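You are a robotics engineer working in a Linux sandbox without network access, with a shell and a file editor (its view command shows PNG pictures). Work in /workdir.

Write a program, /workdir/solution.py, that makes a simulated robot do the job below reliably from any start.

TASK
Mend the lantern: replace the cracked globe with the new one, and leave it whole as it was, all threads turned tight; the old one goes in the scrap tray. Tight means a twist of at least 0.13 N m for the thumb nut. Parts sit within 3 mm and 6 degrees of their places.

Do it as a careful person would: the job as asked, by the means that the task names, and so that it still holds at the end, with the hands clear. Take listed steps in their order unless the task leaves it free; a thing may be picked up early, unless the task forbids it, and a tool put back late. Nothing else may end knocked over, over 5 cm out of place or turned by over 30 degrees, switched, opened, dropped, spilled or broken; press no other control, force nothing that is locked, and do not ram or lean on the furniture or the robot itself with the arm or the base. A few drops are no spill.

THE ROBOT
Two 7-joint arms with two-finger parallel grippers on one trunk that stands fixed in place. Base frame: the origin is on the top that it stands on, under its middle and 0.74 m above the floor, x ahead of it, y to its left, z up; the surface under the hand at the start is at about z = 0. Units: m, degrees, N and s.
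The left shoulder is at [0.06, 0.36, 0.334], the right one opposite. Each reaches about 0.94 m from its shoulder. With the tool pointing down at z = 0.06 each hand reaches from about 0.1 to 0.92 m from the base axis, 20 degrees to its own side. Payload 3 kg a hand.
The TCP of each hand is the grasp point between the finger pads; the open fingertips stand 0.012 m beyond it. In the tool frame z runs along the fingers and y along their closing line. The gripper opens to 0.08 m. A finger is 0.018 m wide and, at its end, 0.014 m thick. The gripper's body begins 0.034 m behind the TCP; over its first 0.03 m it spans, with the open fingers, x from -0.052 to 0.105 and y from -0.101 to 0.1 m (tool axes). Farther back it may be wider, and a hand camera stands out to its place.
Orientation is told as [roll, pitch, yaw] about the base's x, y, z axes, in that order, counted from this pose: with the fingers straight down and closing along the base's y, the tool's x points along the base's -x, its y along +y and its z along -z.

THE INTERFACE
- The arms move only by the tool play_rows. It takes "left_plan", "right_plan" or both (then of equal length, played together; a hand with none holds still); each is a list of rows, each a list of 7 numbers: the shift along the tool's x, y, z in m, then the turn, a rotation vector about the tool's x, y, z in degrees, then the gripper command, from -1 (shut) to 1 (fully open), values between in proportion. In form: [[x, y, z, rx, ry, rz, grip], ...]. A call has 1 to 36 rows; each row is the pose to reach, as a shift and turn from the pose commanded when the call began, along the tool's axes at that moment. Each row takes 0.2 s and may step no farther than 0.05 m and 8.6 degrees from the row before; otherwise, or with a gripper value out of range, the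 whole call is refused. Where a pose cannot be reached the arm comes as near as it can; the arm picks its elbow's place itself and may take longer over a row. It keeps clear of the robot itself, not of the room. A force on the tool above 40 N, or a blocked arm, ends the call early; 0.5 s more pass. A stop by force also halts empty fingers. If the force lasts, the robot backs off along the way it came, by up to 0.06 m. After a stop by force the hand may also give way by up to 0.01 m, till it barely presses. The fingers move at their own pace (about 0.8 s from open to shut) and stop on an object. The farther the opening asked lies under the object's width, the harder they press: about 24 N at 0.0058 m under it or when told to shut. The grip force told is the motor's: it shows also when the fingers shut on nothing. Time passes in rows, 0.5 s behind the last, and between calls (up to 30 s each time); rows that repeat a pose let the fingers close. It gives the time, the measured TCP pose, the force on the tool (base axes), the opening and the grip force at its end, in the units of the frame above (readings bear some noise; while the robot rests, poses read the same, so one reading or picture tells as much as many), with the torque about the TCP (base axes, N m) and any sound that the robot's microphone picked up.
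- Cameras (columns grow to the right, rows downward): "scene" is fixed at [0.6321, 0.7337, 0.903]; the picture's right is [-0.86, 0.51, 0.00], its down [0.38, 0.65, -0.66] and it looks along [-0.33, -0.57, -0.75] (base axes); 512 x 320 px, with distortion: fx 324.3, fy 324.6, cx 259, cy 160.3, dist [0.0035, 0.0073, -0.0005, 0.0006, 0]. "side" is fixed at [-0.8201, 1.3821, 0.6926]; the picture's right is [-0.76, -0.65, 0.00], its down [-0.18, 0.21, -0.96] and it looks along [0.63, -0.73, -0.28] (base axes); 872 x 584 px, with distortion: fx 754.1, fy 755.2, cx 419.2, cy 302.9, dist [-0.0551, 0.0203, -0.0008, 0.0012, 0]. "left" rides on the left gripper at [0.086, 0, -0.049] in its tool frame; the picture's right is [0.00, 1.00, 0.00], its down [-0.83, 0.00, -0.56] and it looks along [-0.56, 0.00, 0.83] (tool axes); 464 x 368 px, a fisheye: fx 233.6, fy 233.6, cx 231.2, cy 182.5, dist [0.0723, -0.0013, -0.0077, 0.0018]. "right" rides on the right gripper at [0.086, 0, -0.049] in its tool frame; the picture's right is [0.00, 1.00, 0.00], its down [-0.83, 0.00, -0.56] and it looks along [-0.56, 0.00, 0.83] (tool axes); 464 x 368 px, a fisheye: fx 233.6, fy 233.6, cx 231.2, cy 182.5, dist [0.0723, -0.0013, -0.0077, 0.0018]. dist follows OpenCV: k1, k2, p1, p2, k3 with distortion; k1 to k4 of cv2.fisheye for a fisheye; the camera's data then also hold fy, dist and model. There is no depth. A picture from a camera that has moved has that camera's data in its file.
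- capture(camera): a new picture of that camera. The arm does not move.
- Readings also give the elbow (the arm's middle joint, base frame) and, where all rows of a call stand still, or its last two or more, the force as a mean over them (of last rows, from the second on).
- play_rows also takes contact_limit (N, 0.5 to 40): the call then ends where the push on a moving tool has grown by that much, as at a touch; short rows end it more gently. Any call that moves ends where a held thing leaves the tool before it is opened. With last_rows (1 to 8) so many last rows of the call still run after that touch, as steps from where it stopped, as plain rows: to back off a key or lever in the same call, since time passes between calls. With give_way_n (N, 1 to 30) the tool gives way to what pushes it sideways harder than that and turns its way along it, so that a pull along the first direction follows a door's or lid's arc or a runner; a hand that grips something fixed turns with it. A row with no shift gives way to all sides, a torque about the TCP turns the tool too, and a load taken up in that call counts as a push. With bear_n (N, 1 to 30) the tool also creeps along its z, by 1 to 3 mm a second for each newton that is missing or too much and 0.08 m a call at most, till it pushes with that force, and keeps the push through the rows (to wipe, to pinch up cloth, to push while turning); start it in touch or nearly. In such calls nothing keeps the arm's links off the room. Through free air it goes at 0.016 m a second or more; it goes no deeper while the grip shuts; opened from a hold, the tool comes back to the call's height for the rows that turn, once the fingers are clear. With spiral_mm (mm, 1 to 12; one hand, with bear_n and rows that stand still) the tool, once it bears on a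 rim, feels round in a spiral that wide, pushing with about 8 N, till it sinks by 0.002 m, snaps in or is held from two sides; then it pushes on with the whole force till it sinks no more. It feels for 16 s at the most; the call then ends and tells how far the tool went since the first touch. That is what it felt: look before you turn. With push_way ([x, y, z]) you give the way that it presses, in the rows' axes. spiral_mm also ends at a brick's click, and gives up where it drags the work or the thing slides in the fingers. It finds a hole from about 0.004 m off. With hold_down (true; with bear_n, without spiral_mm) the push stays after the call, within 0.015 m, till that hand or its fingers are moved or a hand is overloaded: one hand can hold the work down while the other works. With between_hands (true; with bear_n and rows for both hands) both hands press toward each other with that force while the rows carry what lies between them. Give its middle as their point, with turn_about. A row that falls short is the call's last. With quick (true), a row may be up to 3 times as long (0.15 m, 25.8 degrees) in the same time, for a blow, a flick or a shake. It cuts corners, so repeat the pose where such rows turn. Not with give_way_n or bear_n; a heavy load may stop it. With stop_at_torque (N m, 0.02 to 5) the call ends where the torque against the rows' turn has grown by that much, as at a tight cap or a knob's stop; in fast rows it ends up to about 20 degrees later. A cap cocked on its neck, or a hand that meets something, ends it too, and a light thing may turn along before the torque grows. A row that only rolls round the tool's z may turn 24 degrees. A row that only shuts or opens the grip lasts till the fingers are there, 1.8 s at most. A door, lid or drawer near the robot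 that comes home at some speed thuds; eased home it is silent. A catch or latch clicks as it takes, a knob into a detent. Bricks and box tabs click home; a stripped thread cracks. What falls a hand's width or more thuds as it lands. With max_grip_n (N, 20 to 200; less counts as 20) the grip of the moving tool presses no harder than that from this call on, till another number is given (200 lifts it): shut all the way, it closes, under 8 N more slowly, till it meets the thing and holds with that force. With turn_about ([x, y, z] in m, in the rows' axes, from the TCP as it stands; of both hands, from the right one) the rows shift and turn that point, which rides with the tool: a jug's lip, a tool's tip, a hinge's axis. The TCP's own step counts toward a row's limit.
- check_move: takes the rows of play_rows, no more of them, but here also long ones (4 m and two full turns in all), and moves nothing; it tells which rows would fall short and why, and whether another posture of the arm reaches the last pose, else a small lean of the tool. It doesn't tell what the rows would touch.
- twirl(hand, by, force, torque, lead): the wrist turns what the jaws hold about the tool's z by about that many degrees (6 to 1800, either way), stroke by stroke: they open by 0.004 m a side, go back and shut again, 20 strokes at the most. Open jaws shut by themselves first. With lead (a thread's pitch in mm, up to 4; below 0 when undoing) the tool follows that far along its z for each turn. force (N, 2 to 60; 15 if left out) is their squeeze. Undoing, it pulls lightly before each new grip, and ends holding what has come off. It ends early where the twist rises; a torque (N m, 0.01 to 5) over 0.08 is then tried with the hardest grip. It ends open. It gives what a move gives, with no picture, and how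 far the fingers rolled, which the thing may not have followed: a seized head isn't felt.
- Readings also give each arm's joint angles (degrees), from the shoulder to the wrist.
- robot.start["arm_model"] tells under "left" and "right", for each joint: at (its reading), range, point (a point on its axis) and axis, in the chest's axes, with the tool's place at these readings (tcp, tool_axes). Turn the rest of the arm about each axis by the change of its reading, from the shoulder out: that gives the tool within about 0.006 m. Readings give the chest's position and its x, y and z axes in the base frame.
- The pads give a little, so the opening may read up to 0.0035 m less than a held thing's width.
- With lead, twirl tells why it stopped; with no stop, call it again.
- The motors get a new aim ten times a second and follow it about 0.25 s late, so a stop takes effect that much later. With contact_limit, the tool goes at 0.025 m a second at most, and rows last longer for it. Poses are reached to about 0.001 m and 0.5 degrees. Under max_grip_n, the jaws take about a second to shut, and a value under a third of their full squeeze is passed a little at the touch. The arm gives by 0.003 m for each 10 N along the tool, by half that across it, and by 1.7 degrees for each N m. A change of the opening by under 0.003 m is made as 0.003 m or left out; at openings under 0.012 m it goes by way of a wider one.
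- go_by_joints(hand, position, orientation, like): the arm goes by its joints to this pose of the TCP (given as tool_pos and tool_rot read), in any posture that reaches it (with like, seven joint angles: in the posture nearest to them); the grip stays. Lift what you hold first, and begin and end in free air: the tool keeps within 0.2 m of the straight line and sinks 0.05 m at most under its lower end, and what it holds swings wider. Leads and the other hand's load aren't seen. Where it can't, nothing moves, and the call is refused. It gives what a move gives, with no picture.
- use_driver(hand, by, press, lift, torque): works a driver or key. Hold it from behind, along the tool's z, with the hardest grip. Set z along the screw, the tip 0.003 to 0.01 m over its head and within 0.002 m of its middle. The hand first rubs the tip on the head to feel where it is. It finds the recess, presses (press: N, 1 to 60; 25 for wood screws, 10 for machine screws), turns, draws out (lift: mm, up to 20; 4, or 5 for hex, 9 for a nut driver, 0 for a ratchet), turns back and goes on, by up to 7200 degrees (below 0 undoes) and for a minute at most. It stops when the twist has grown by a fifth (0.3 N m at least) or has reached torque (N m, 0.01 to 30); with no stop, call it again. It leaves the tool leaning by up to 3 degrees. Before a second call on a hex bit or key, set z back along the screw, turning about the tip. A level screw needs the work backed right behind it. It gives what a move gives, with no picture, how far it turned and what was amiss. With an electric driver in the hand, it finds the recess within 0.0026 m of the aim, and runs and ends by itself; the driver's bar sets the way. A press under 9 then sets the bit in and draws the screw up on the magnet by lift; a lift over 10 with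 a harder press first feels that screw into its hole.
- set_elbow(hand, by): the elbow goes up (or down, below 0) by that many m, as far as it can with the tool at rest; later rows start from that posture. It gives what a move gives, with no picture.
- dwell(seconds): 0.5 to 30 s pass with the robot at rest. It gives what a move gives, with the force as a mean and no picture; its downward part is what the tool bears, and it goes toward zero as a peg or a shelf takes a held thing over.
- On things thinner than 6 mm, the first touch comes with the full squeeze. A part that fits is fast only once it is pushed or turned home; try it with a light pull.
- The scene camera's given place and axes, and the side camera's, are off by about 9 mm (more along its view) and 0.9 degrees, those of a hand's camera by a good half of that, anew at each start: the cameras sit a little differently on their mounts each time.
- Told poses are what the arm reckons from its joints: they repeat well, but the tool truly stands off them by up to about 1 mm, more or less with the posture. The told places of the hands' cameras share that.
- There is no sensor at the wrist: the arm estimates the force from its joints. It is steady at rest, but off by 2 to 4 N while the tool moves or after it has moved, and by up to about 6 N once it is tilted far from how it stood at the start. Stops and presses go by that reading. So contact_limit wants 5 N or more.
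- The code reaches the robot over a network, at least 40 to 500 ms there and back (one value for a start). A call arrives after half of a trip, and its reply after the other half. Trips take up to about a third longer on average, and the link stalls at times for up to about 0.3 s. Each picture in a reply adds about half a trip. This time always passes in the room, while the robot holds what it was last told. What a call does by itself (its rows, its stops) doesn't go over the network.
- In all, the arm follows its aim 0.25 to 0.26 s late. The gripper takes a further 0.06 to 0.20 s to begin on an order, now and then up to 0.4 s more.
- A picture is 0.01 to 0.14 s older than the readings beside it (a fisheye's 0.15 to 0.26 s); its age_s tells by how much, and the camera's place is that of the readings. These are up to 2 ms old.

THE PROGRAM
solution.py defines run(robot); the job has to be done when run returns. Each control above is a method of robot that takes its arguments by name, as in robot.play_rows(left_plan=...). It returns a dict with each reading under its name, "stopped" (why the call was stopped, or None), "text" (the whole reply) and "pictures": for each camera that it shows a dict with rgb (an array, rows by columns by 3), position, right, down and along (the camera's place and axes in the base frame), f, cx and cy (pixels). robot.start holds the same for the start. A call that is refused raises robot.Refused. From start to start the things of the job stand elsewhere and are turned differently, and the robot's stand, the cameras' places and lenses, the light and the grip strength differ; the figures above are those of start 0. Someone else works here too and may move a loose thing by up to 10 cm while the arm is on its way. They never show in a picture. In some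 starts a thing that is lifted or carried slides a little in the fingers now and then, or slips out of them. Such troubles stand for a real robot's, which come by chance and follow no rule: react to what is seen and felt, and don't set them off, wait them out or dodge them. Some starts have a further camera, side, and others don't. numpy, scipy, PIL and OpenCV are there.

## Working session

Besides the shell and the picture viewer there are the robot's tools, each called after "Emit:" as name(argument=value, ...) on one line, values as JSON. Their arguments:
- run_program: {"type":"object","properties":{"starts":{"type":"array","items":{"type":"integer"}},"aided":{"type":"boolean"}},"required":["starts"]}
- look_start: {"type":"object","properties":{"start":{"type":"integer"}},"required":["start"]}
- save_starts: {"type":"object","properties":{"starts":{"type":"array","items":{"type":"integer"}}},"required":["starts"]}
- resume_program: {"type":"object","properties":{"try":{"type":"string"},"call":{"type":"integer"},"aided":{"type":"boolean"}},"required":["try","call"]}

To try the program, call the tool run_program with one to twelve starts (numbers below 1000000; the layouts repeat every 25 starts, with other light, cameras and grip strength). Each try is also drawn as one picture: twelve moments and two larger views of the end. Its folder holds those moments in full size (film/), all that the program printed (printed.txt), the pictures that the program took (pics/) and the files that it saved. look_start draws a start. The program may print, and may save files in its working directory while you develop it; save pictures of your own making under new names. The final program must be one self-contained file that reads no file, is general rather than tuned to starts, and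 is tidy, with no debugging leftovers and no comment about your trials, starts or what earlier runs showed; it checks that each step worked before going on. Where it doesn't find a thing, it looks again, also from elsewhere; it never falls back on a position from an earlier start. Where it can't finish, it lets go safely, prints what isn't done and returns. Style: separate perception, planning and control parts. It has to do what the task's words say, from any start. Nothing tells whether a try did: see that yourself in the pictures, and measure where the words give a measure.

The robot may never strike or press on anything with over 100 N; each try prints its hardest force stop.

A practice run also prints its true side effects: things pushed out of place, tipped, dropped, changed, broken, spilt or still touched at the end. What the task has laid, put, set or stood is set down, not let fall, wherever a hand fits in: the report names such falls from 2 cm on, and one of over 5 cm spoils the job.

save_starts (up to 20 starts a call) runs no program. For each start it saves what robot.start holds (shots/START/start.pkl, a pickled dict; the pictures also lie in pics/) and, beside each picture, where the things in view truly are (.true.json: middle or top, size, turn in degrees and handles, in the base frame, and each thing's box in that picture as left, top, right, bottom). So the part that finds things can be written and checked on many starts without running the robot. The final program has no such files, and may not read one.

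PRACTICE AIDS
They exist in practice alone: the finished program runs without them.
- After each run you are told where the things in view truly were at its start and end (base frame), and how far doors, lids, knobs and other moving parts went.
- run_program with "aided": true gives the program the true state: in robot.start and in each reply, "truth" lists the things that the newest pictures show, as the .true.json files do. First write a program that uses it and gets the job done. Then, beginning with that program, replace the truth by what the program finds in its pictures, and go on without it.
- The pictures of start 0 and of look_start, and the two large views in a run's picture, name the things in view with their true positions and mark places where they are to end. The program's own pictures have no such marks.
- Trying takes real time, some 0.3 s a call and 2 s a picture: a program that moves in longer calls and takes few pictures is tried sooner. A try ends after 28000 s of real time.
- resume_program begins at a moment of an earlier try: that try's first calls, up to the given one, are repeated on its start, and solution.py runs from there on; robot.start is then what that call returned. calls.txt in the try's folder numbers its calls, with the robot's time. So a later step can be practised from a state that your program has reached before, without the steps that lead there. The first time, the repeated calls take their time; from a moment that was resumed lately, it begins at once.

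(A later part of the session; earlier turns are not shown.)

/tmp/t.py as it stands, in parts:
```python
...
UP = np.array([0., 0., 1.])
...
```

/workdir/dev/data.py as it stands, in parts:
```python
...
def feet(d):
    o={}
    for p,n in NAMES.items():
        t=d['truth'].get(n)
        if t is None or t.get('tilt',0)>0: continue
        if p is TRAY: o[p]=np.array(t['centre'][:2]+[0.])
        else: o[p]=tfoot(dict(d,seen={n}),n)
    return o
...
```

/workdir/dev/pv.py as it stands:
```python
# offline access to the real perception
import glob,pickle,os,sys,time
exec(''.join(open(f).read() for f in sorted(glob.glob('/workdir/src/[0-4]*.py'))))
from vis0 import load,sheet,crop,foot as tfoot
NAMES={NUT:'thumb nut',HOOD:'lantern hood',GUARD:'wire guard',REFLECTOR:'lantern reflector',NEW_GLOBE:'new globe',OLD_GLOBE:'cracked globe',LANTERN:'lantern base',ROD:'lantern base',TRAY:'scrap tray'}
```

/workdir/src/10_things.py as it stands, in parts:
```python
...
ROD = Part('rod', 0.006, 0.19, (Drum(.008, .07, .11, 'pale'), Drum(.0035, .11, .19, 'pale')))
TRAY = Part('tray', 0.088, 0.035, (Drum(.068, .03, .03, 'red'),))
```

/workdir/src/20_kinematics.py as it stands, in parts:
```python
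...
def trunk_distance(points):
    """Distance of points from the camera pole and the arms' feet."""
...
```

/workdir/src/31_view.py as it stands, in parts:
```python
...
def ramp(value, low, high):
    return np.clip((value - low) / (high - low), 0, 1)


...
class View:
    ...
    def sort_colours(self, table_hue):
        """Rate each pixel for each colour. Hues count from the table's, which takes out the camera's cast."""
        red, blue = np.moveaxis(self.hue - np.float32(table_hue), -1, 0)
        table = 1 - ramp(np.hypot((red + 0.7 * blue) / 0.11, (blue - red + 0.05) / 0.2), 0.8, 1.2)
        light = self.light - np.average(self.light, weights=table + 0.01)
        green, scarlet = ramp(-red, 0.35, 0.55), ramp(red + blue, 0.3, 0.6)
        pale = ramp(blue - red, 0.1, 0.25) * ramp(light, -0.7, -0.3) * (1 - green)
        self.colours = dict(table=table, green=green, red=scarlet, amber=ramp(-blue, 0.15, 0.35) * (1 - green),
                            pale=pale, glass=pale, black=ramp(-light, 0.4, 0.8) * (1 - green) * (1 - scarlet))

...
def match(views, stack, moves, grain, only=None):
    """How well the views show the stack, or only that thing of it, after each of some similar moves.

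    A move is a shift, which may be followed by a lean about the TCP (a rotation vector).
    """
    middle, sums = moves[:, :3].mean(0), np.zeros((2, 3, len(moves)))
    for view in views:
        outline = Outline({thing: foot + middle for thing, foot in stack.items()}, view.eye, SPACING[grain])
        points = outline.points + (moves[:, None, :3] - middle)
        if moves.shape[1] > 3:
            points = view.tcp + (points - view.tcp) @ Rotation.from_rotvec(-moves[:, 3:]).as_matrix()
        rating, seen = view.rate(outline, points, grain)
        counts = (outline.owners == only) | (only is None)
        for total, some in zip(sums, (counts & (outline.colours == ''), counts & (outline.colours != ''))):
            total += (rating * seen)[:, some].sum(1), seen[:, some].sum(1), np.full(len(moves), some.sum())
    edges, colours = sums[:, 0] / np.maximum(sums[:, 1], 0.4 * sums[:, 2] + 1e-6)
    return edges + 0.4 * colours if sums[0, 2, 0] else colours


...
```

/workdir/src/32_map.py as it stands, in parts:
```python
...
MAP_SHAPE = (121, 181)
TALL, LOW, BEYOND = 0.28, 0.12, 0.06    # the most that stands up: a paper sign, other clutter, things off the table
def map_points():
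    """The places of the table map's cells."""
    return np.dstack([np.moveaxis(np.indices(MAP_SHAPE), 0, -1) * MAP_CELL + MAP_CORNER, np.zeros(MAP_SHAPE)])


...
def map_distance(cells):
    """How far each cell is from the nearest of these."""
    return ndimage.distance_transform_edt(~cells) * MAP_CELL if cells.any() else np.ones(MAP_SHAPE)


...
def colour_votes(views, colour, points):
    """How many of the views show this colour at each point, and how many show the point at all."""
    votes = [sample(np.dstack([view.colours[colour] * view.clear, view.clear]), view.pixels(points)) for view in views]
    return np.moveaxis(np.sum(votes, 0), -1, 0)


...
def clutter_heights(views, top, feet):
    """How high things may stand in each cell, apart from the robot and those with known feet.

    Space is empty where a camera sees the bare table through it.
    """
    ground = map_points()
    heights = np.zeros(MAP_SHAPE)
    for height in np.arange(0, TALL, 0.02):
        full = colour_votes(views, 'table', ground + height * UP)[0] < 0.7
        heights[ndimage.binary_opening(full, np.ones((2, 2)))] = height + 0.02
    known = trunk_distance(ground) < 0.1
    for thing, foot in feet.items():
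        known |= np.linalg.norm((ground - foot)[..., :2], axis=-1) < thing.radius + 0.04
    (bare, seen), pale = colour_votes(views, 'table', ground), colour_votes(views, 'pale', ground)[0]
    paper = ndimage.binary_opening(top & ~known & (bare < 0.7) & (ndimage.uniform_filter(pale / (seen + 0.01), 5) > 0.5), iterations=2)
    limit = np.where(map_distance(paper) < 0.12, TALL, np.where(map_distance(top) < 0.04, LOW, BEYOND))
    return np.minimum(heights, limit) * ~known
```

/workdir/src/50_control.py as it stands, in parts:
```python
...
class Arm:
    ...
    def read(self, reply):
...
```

View /workdir/pics/m.png

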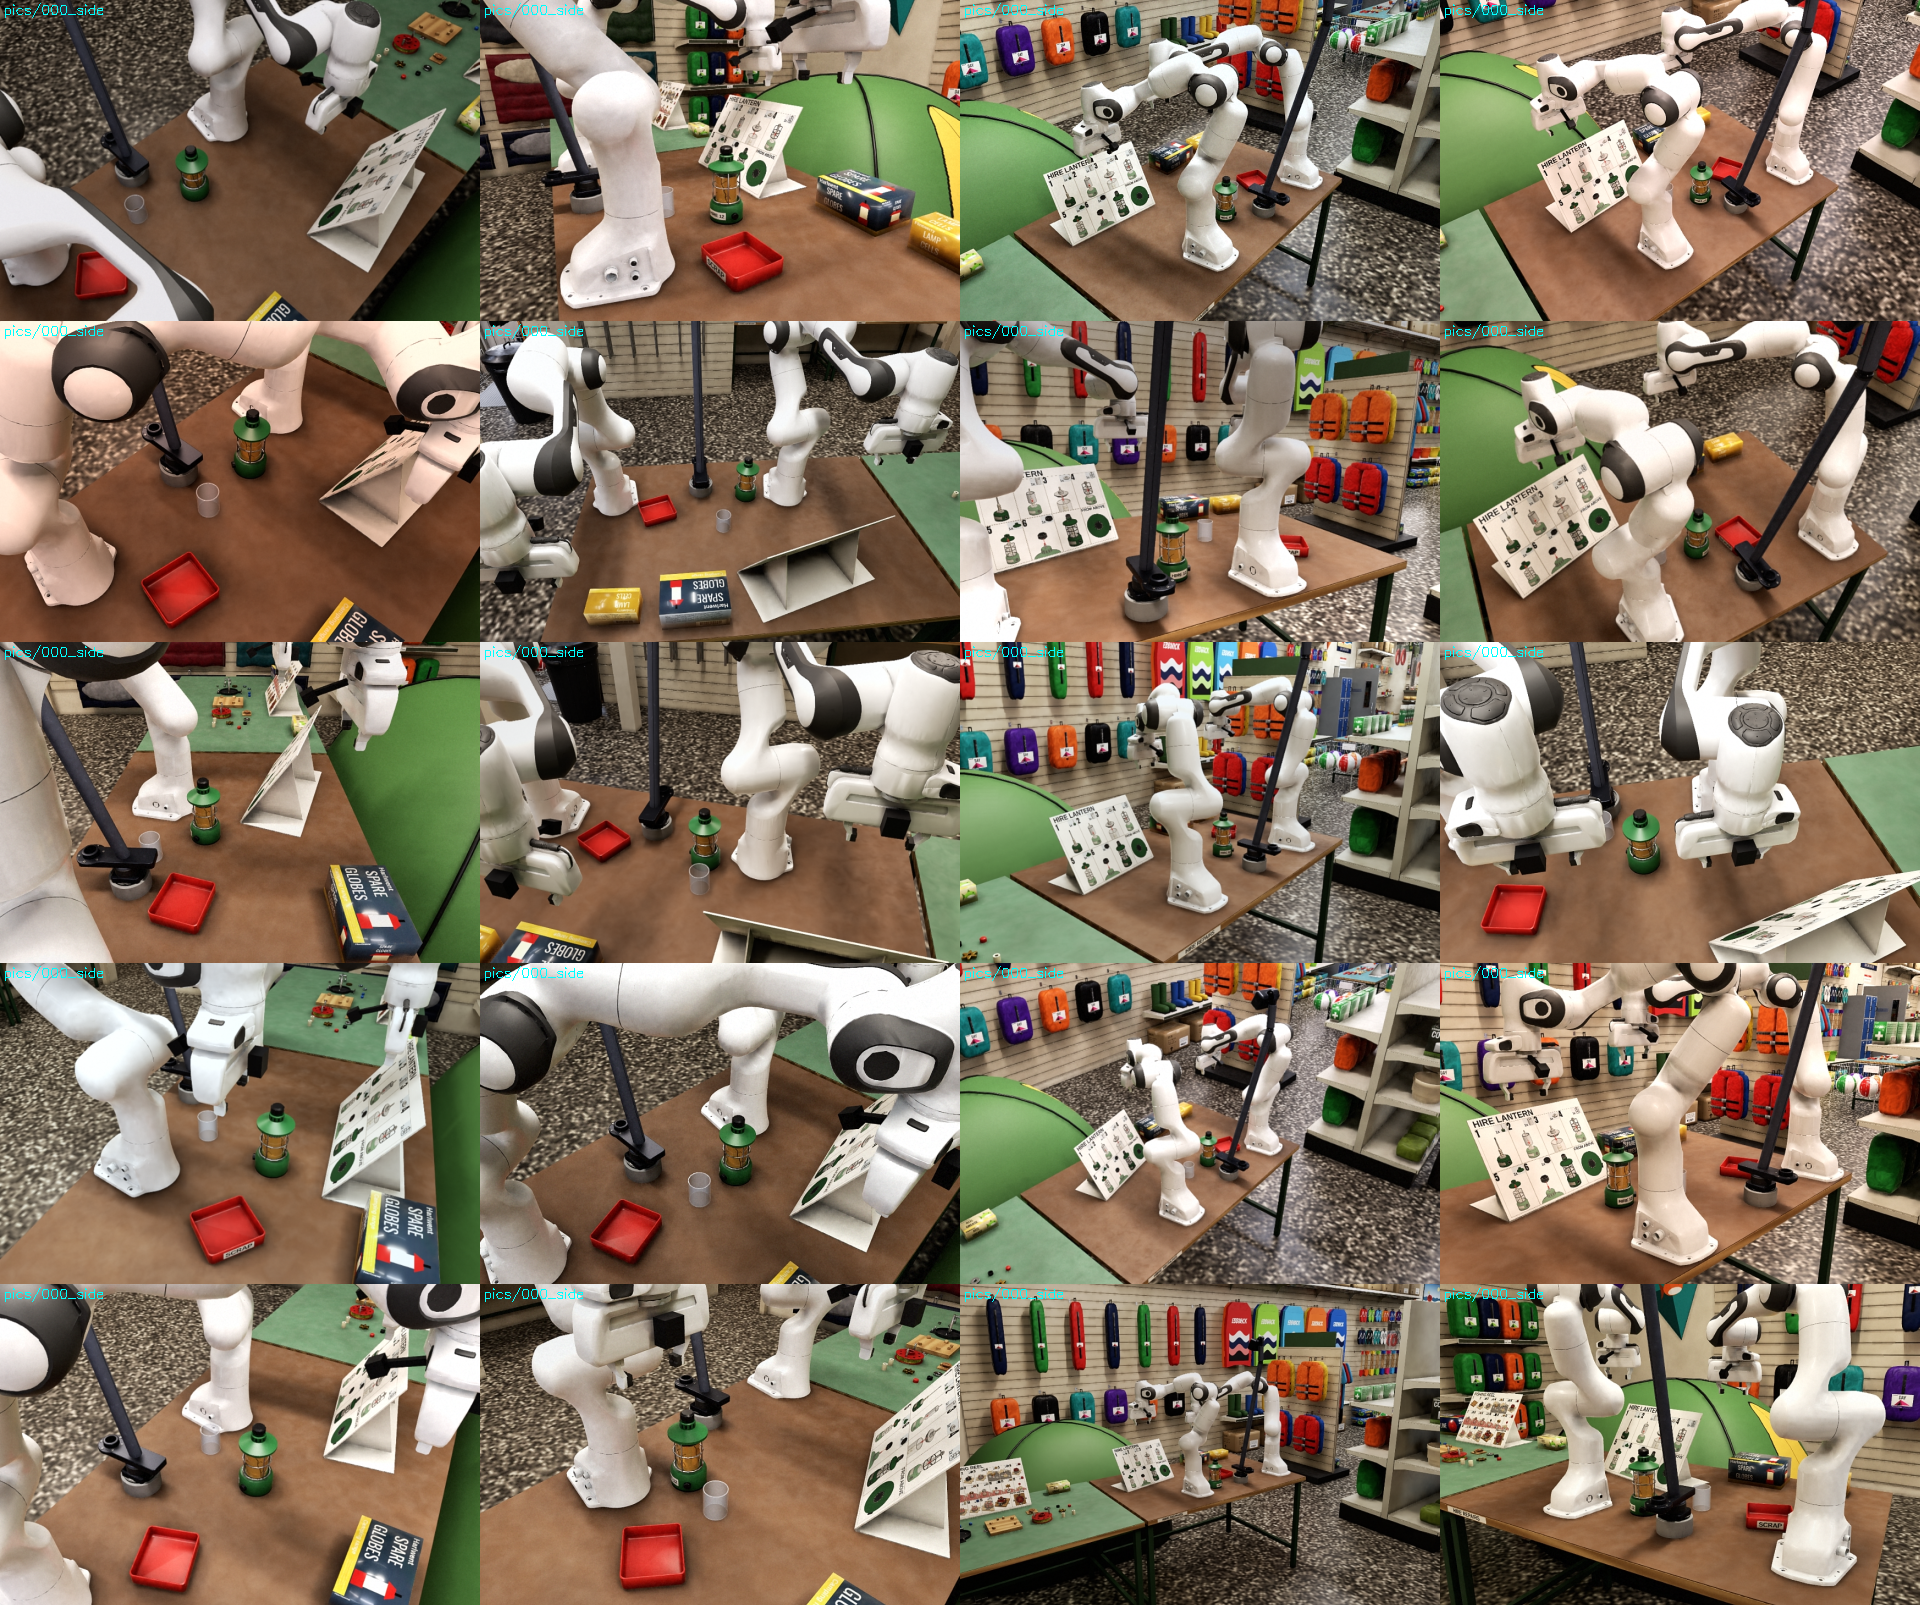

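```bash
cd /workdir/dev && python3 - <<'E'
s=open('data.py').read()
s=s.replace("""        t=d['truth'].get(n)
""","""        t=d['truth'].get(n)
        if t is None and p is TRAY and 'lamp scrap' in d['truth']: t=dict(centre=d['truth']['lamp scrap']['top'])
""")
open('data.py','w').write(s)
E
python3 t_map.py
```

```text
/027_start1  lant [ 2. -1.] 0.65/0.27 tray [  1. -12.] 0.99/0.00 new  [-1. -1.] 0.65/0.48 7.9
027_start10  lant [-1. -2.] 0.64/0.22 tray [ -7. -10.] 0.99/0.00 new  [-3. -3.] 0.64/0.49 7.7
027_start11  lant [1. 1.] 0.66/0.29 tray [-2. -0.] 1.00/0.00 new  [-1. -0.] 0.67/0.49 8.2
027_start12  lant [ 1. -0.] 0.63/0.29 tray [-0. -0.] 1.00/0.00 new  [-0.  1.] 0.66/0.49 7.8
027_start13  lant [-1. -1.] 0.63/0.27 tray [-5. -2.] 1.00/0.00 new  [-3. -0.] 0.71/0.54 9.1
027_start14  lant [-1. -1.] 0.64/0.00 tray [-0. -9.] 1.00/0.00 new  [-3. -1.] 0.71/0.55 9.0
027_start15  lant [ 0. -1.] 0.57/0.23 tray [ 8. -4.] 1.00/0.00 new  [-1.  1.] 0.75/0.49 9.4
/027_start5  lant [-0. -1.] 0.68/0.29 tray [-4. -0.] 1.00/0.00 new  [-1.  0.] 0.76/0.48 8.1
/027_start6  lant [ 1. -1.] 0.66/0.30 tray [ 8. -8.] 1.00/0.00 new  [-0. -1.] 0.66/0.50 8.9
/027_start7  lant [ 1. -2.] 0.64/0.20 tray [-1. -2.] 0.95/0.52 new  [ 2. -3.] 0.68/0.49 8.2
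/027_start8  lant [-2. -1.] 0.56/0.27 tray [-8. -1.] 0.98/0.00 new  [-3.  1.] 0.71/0.49 9.0
/027_start9  lant [-0. -2.] 0.61/0.27 tray [ 7. -6.] 1.00/0.00 new  [-3. -2.] 0.64/0.50 9.3
/023_start0  lant [1. 1.] 0.63/0.26 tray [-1. -5.] 0.98/0.00 new  [0. 1.] 0.74/0.52 8.7
/023_start2  lant [ 1. -1.] 0.63/0.00 tray [-1. -9.] 0.99/0.00 new  [-0. -2.] 0.64/0.50 7.9
/023_start3  lant [-1. -1.] 0.64/0.21 tray [ 7. -7.] 1.00/0.00 new  [-3. -2.] 0.65/0.53 8.7
```

View /workdir/pics/m.png

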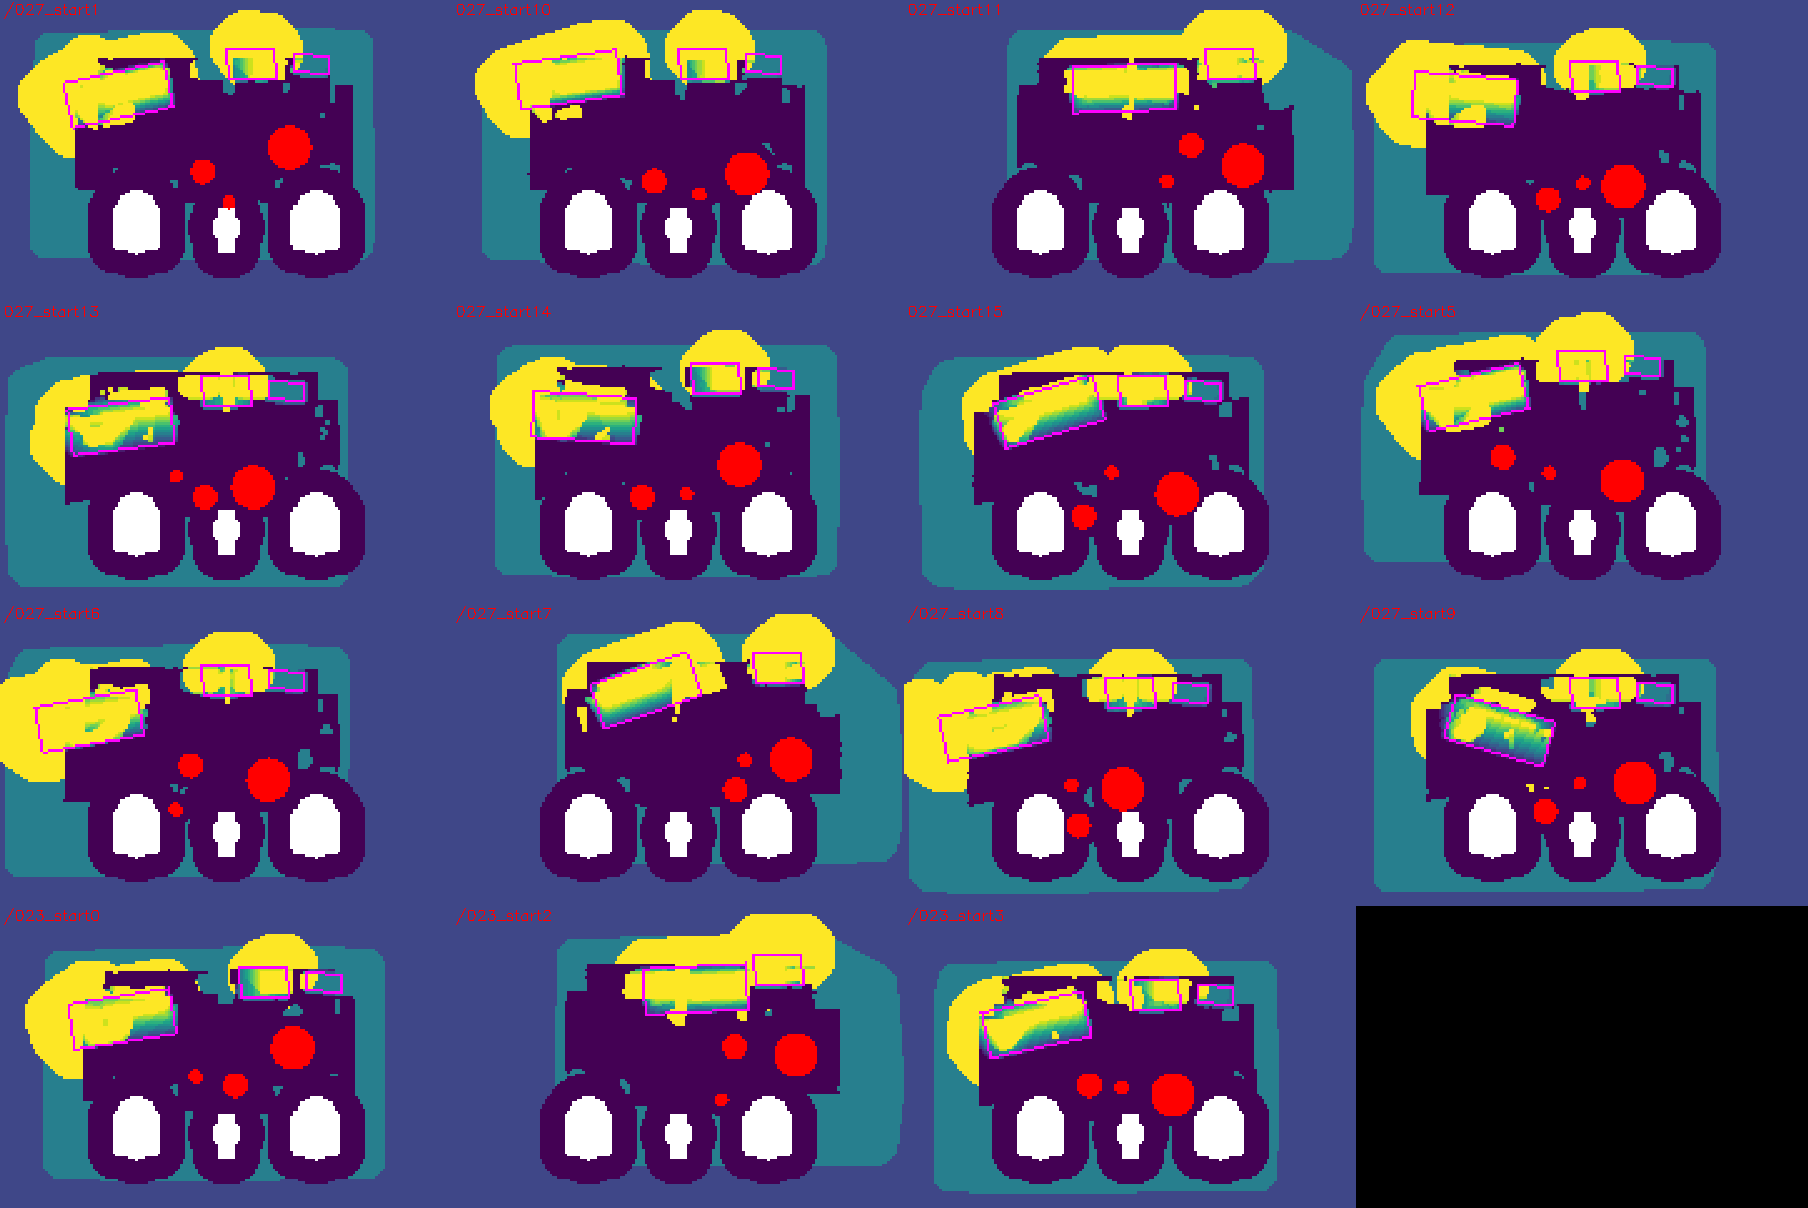

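```bash
cd /workdir && python3 - <<'E'
s=open('src/32_map.py').read()
a=s.index("    ground = map_points()\n    heights")
s=s[:a]+'''    ground = map_points()
    known = trunk_distance(ground) < 0.06
    for thing, foot in feet.items():
        known |= np.linalg.norm((ground - foot)[..., :2], axis=-1) < thing.radius + 0.04
    (bare, seen), white = colour_votes(views, 'table', ground), colour_votes(views, 'white', ground)[0]
    full = ndimage.binary_opening((bare < 0.7) & ~known, np.ones((3, 3)))
    paper = full & top & (trunk_distance(ground) > 0.15) & (ndimage.uniform_filter(white / (seen + 0.01), 5) > 0.4)
    near_paper = map_distance(ndimage.binary_opening(paper, iterations=2)) < 0.12
    heights = np.zeros(MAP_SHAPE)
    for height in np.arange(0, TALL, 0.02):
        full &= colour_votes(views, 'table', ground + height * UP)[0] < 0.7
        heights[full] = height + 0.02
        full |= ndimage.binary_dilation(full & near_paper & top, np.ones((3, 3)))
    return np.minimum(heights, np.where(near_paper, TALL, np.where(top, LOW, BEYOND)))


'''
open('src/32_map.py','w').write(s)
s=open('src/31_view.py').read()
s=s.replace("pale=pale, glass=pale, black=","pale=pale, glass=pale, white=pale * ramp(light, 0.15, 0.35),\n                            black=")
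s=s.replace("return edges + 0.4 * colours if","return edges * (0.6 + 0.6 * colours) + 0.1 * colours if")
open('src/31_view.py','w').write(s)
E
sed -i 's/Drum(.068, .03, .03/Drum(.08, .033, .033/' src/10_things.py; cd dev; python3 t_map.py
```

```text
/027_start1  lant [ 2. -1.] 0.45/0.10 tray [ 2. -2.] 0.86/0.00 new  [-0. -1.] 0.44/0.24 8.2
027_start10  lant [-1. -2.] 0.44/0.09 tray [ 1. -4.] 0.89/0.00 new  [-3. -3.] 0.43/0.26 7.7
027_start11  lant [1. 1.] 0.46/0.10 tray [4. 2.] 0.87/0.00 new  [-1. -0.] 0.46/0.21 8.9
027_start12  lant [ 1. -0.] 0.42/0.09 tray [5. 2.] 0.88/0.00 new  [0. 1.] 0.45/0.25 8.5
027_start13  lant [-1. -1.] 0.42/0.08 tray [-0.  0.] 0.93/0.00 new  [-3.  0.] 0.50/0.28 10.0
027_start14  lant [-1. -1.] 0.44/0.00 tray [ 1. -1.] 0.89/0.00 new  [-3. -0.] 0.50/0.29 9.0
027_start15  lant [ 1. -1.] 0.37/0.09 tray [5. 2.] 0.96/0.00 new  [-1.  1.] 0.54/0.23 8.8
/027_start5  lant [-0. -1.] 0.48/0.10 tray [4. 2.] 0.92/0.00 new  [-1.  0.] 0.55/0.24 7.6
/027_start6  lant [ 1. -1.] 0.46/0.08 tray [4. 2.] 0.92/0.00 new  [ 0. -1.] 0.43/0.26 8.0
/027_start7  lant [ 1. -2.] 0.44/0.11 tray [5. 1.] 0.89/0.47 new  [ 2. -3.] 0.47/0.23 7.5
/027_start8  lant [-2. -1.] 0.36/0.08 tray [ 0. -1.] 0.91/0.00 new  [-3.  1.] 0.49/0.25 8.9
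/027_start9  lant [-0. -2.] 0.41/0.08 tray [ 1. -1.] 0.91/0.00 new  [-2. -2.] 0.44/0.22 9.6
/023_start0  lant [1. 1.] 0.43/0.08 tray [4. 4.] 0.89/0.00 new  [0. 1.] 0.52/0.28 8.7
/023_start2  lant [ 1. -1.] 0.43/0.10 tray [4. 1.] 0.89/0.00 new  [ 0. -2.] 0.42/0.23 8.0
/023_start3  lant [-1. -1.] 0.44/0.08 tray [2. 1.] 0.96/0.00 new  [-3. -1.] 0.45/0.27 9.2
```

View /workdir/pics/m.png

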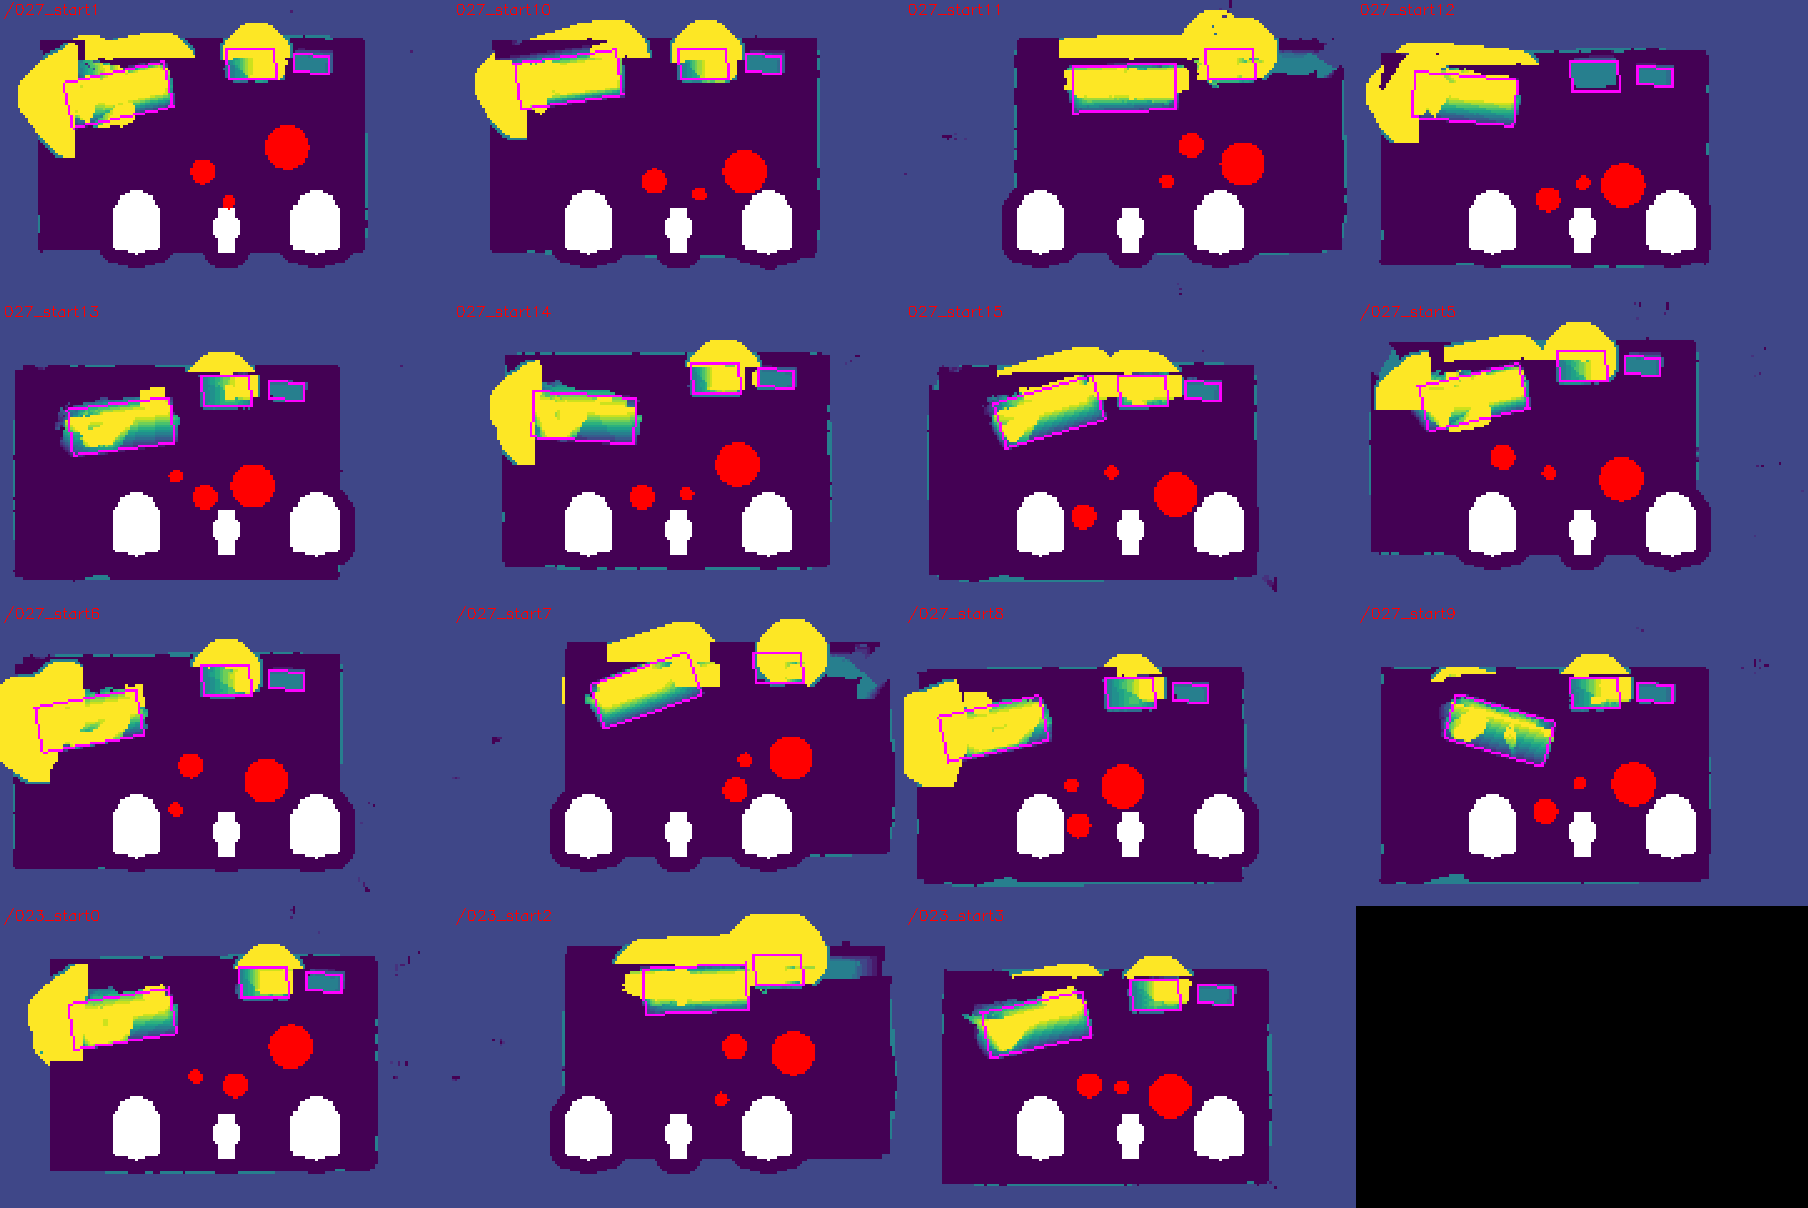

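```bash
cd /workdir && wc -l src/*.py dev/*.py && cat build.sh
```

```text
    22 src/00_head.py
    54 src/10_things.py
   120 src/20_kinematics.py
    66 src/30_camera.py
   148 src/31_view.py
    68 src/32_map.py
   342 src/40_planning.py
   104 src/50_control.py
   345 src/60_job.py
    54 dev/aided.py
    70 dev/base.py
    27 dev/cal1.py
    17 dev/cal2.py
    64 dev/col.py
    40 dev/data.py
    29 dev/devlib.py
    17 dev/e1.py
    17 dev/e10.py
    18 dev/e11.py
    13 dev/e12.py
    19 dev/e2.py
    15 dev/e3.py
    31 dev/e4.py
    18 dev/e5.py
    18 dev/e6.py
    17 dev/e7.py
    25 dev/e8.py
    19 dev/e9.py
    15 dev/feas.py
    11 dev/fing0.py
     9 dev/fing1.py
    10 dev/fing2.py
    27 dev/fing3.py
    41 dev/fing4.py
    14 dev/fing5.py
    37 dev/kin.py
    19 dev/lay.py
    10 dev/lay2.py
    15 dev/m2.py
     9 dev/mod1.py
    14 dev/mont.py
    36 dev/ov.py
    31 dev/prof.py
     5 dev/pv.py
    25 dev/s1.py
    30 dev/shapes0.py
    33 dev/t_col.py
    22 dev/t_find.py
    17 dev/t_find2.py
    23 dev/t_map.py
    11 dev/t_map0.py
     8 dev/t_mount.py
    26 dev/t_shape.py
     8 dev/tw.py
    34 dev/tw2.py
    60 dev/vis0.py
    10 dev/zoom.py
  2407 total
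#!/bin/bash
# build.sh [dev files...] -> solution.py
cd /workdir; cat src/*.py "$@" > solution.py
```

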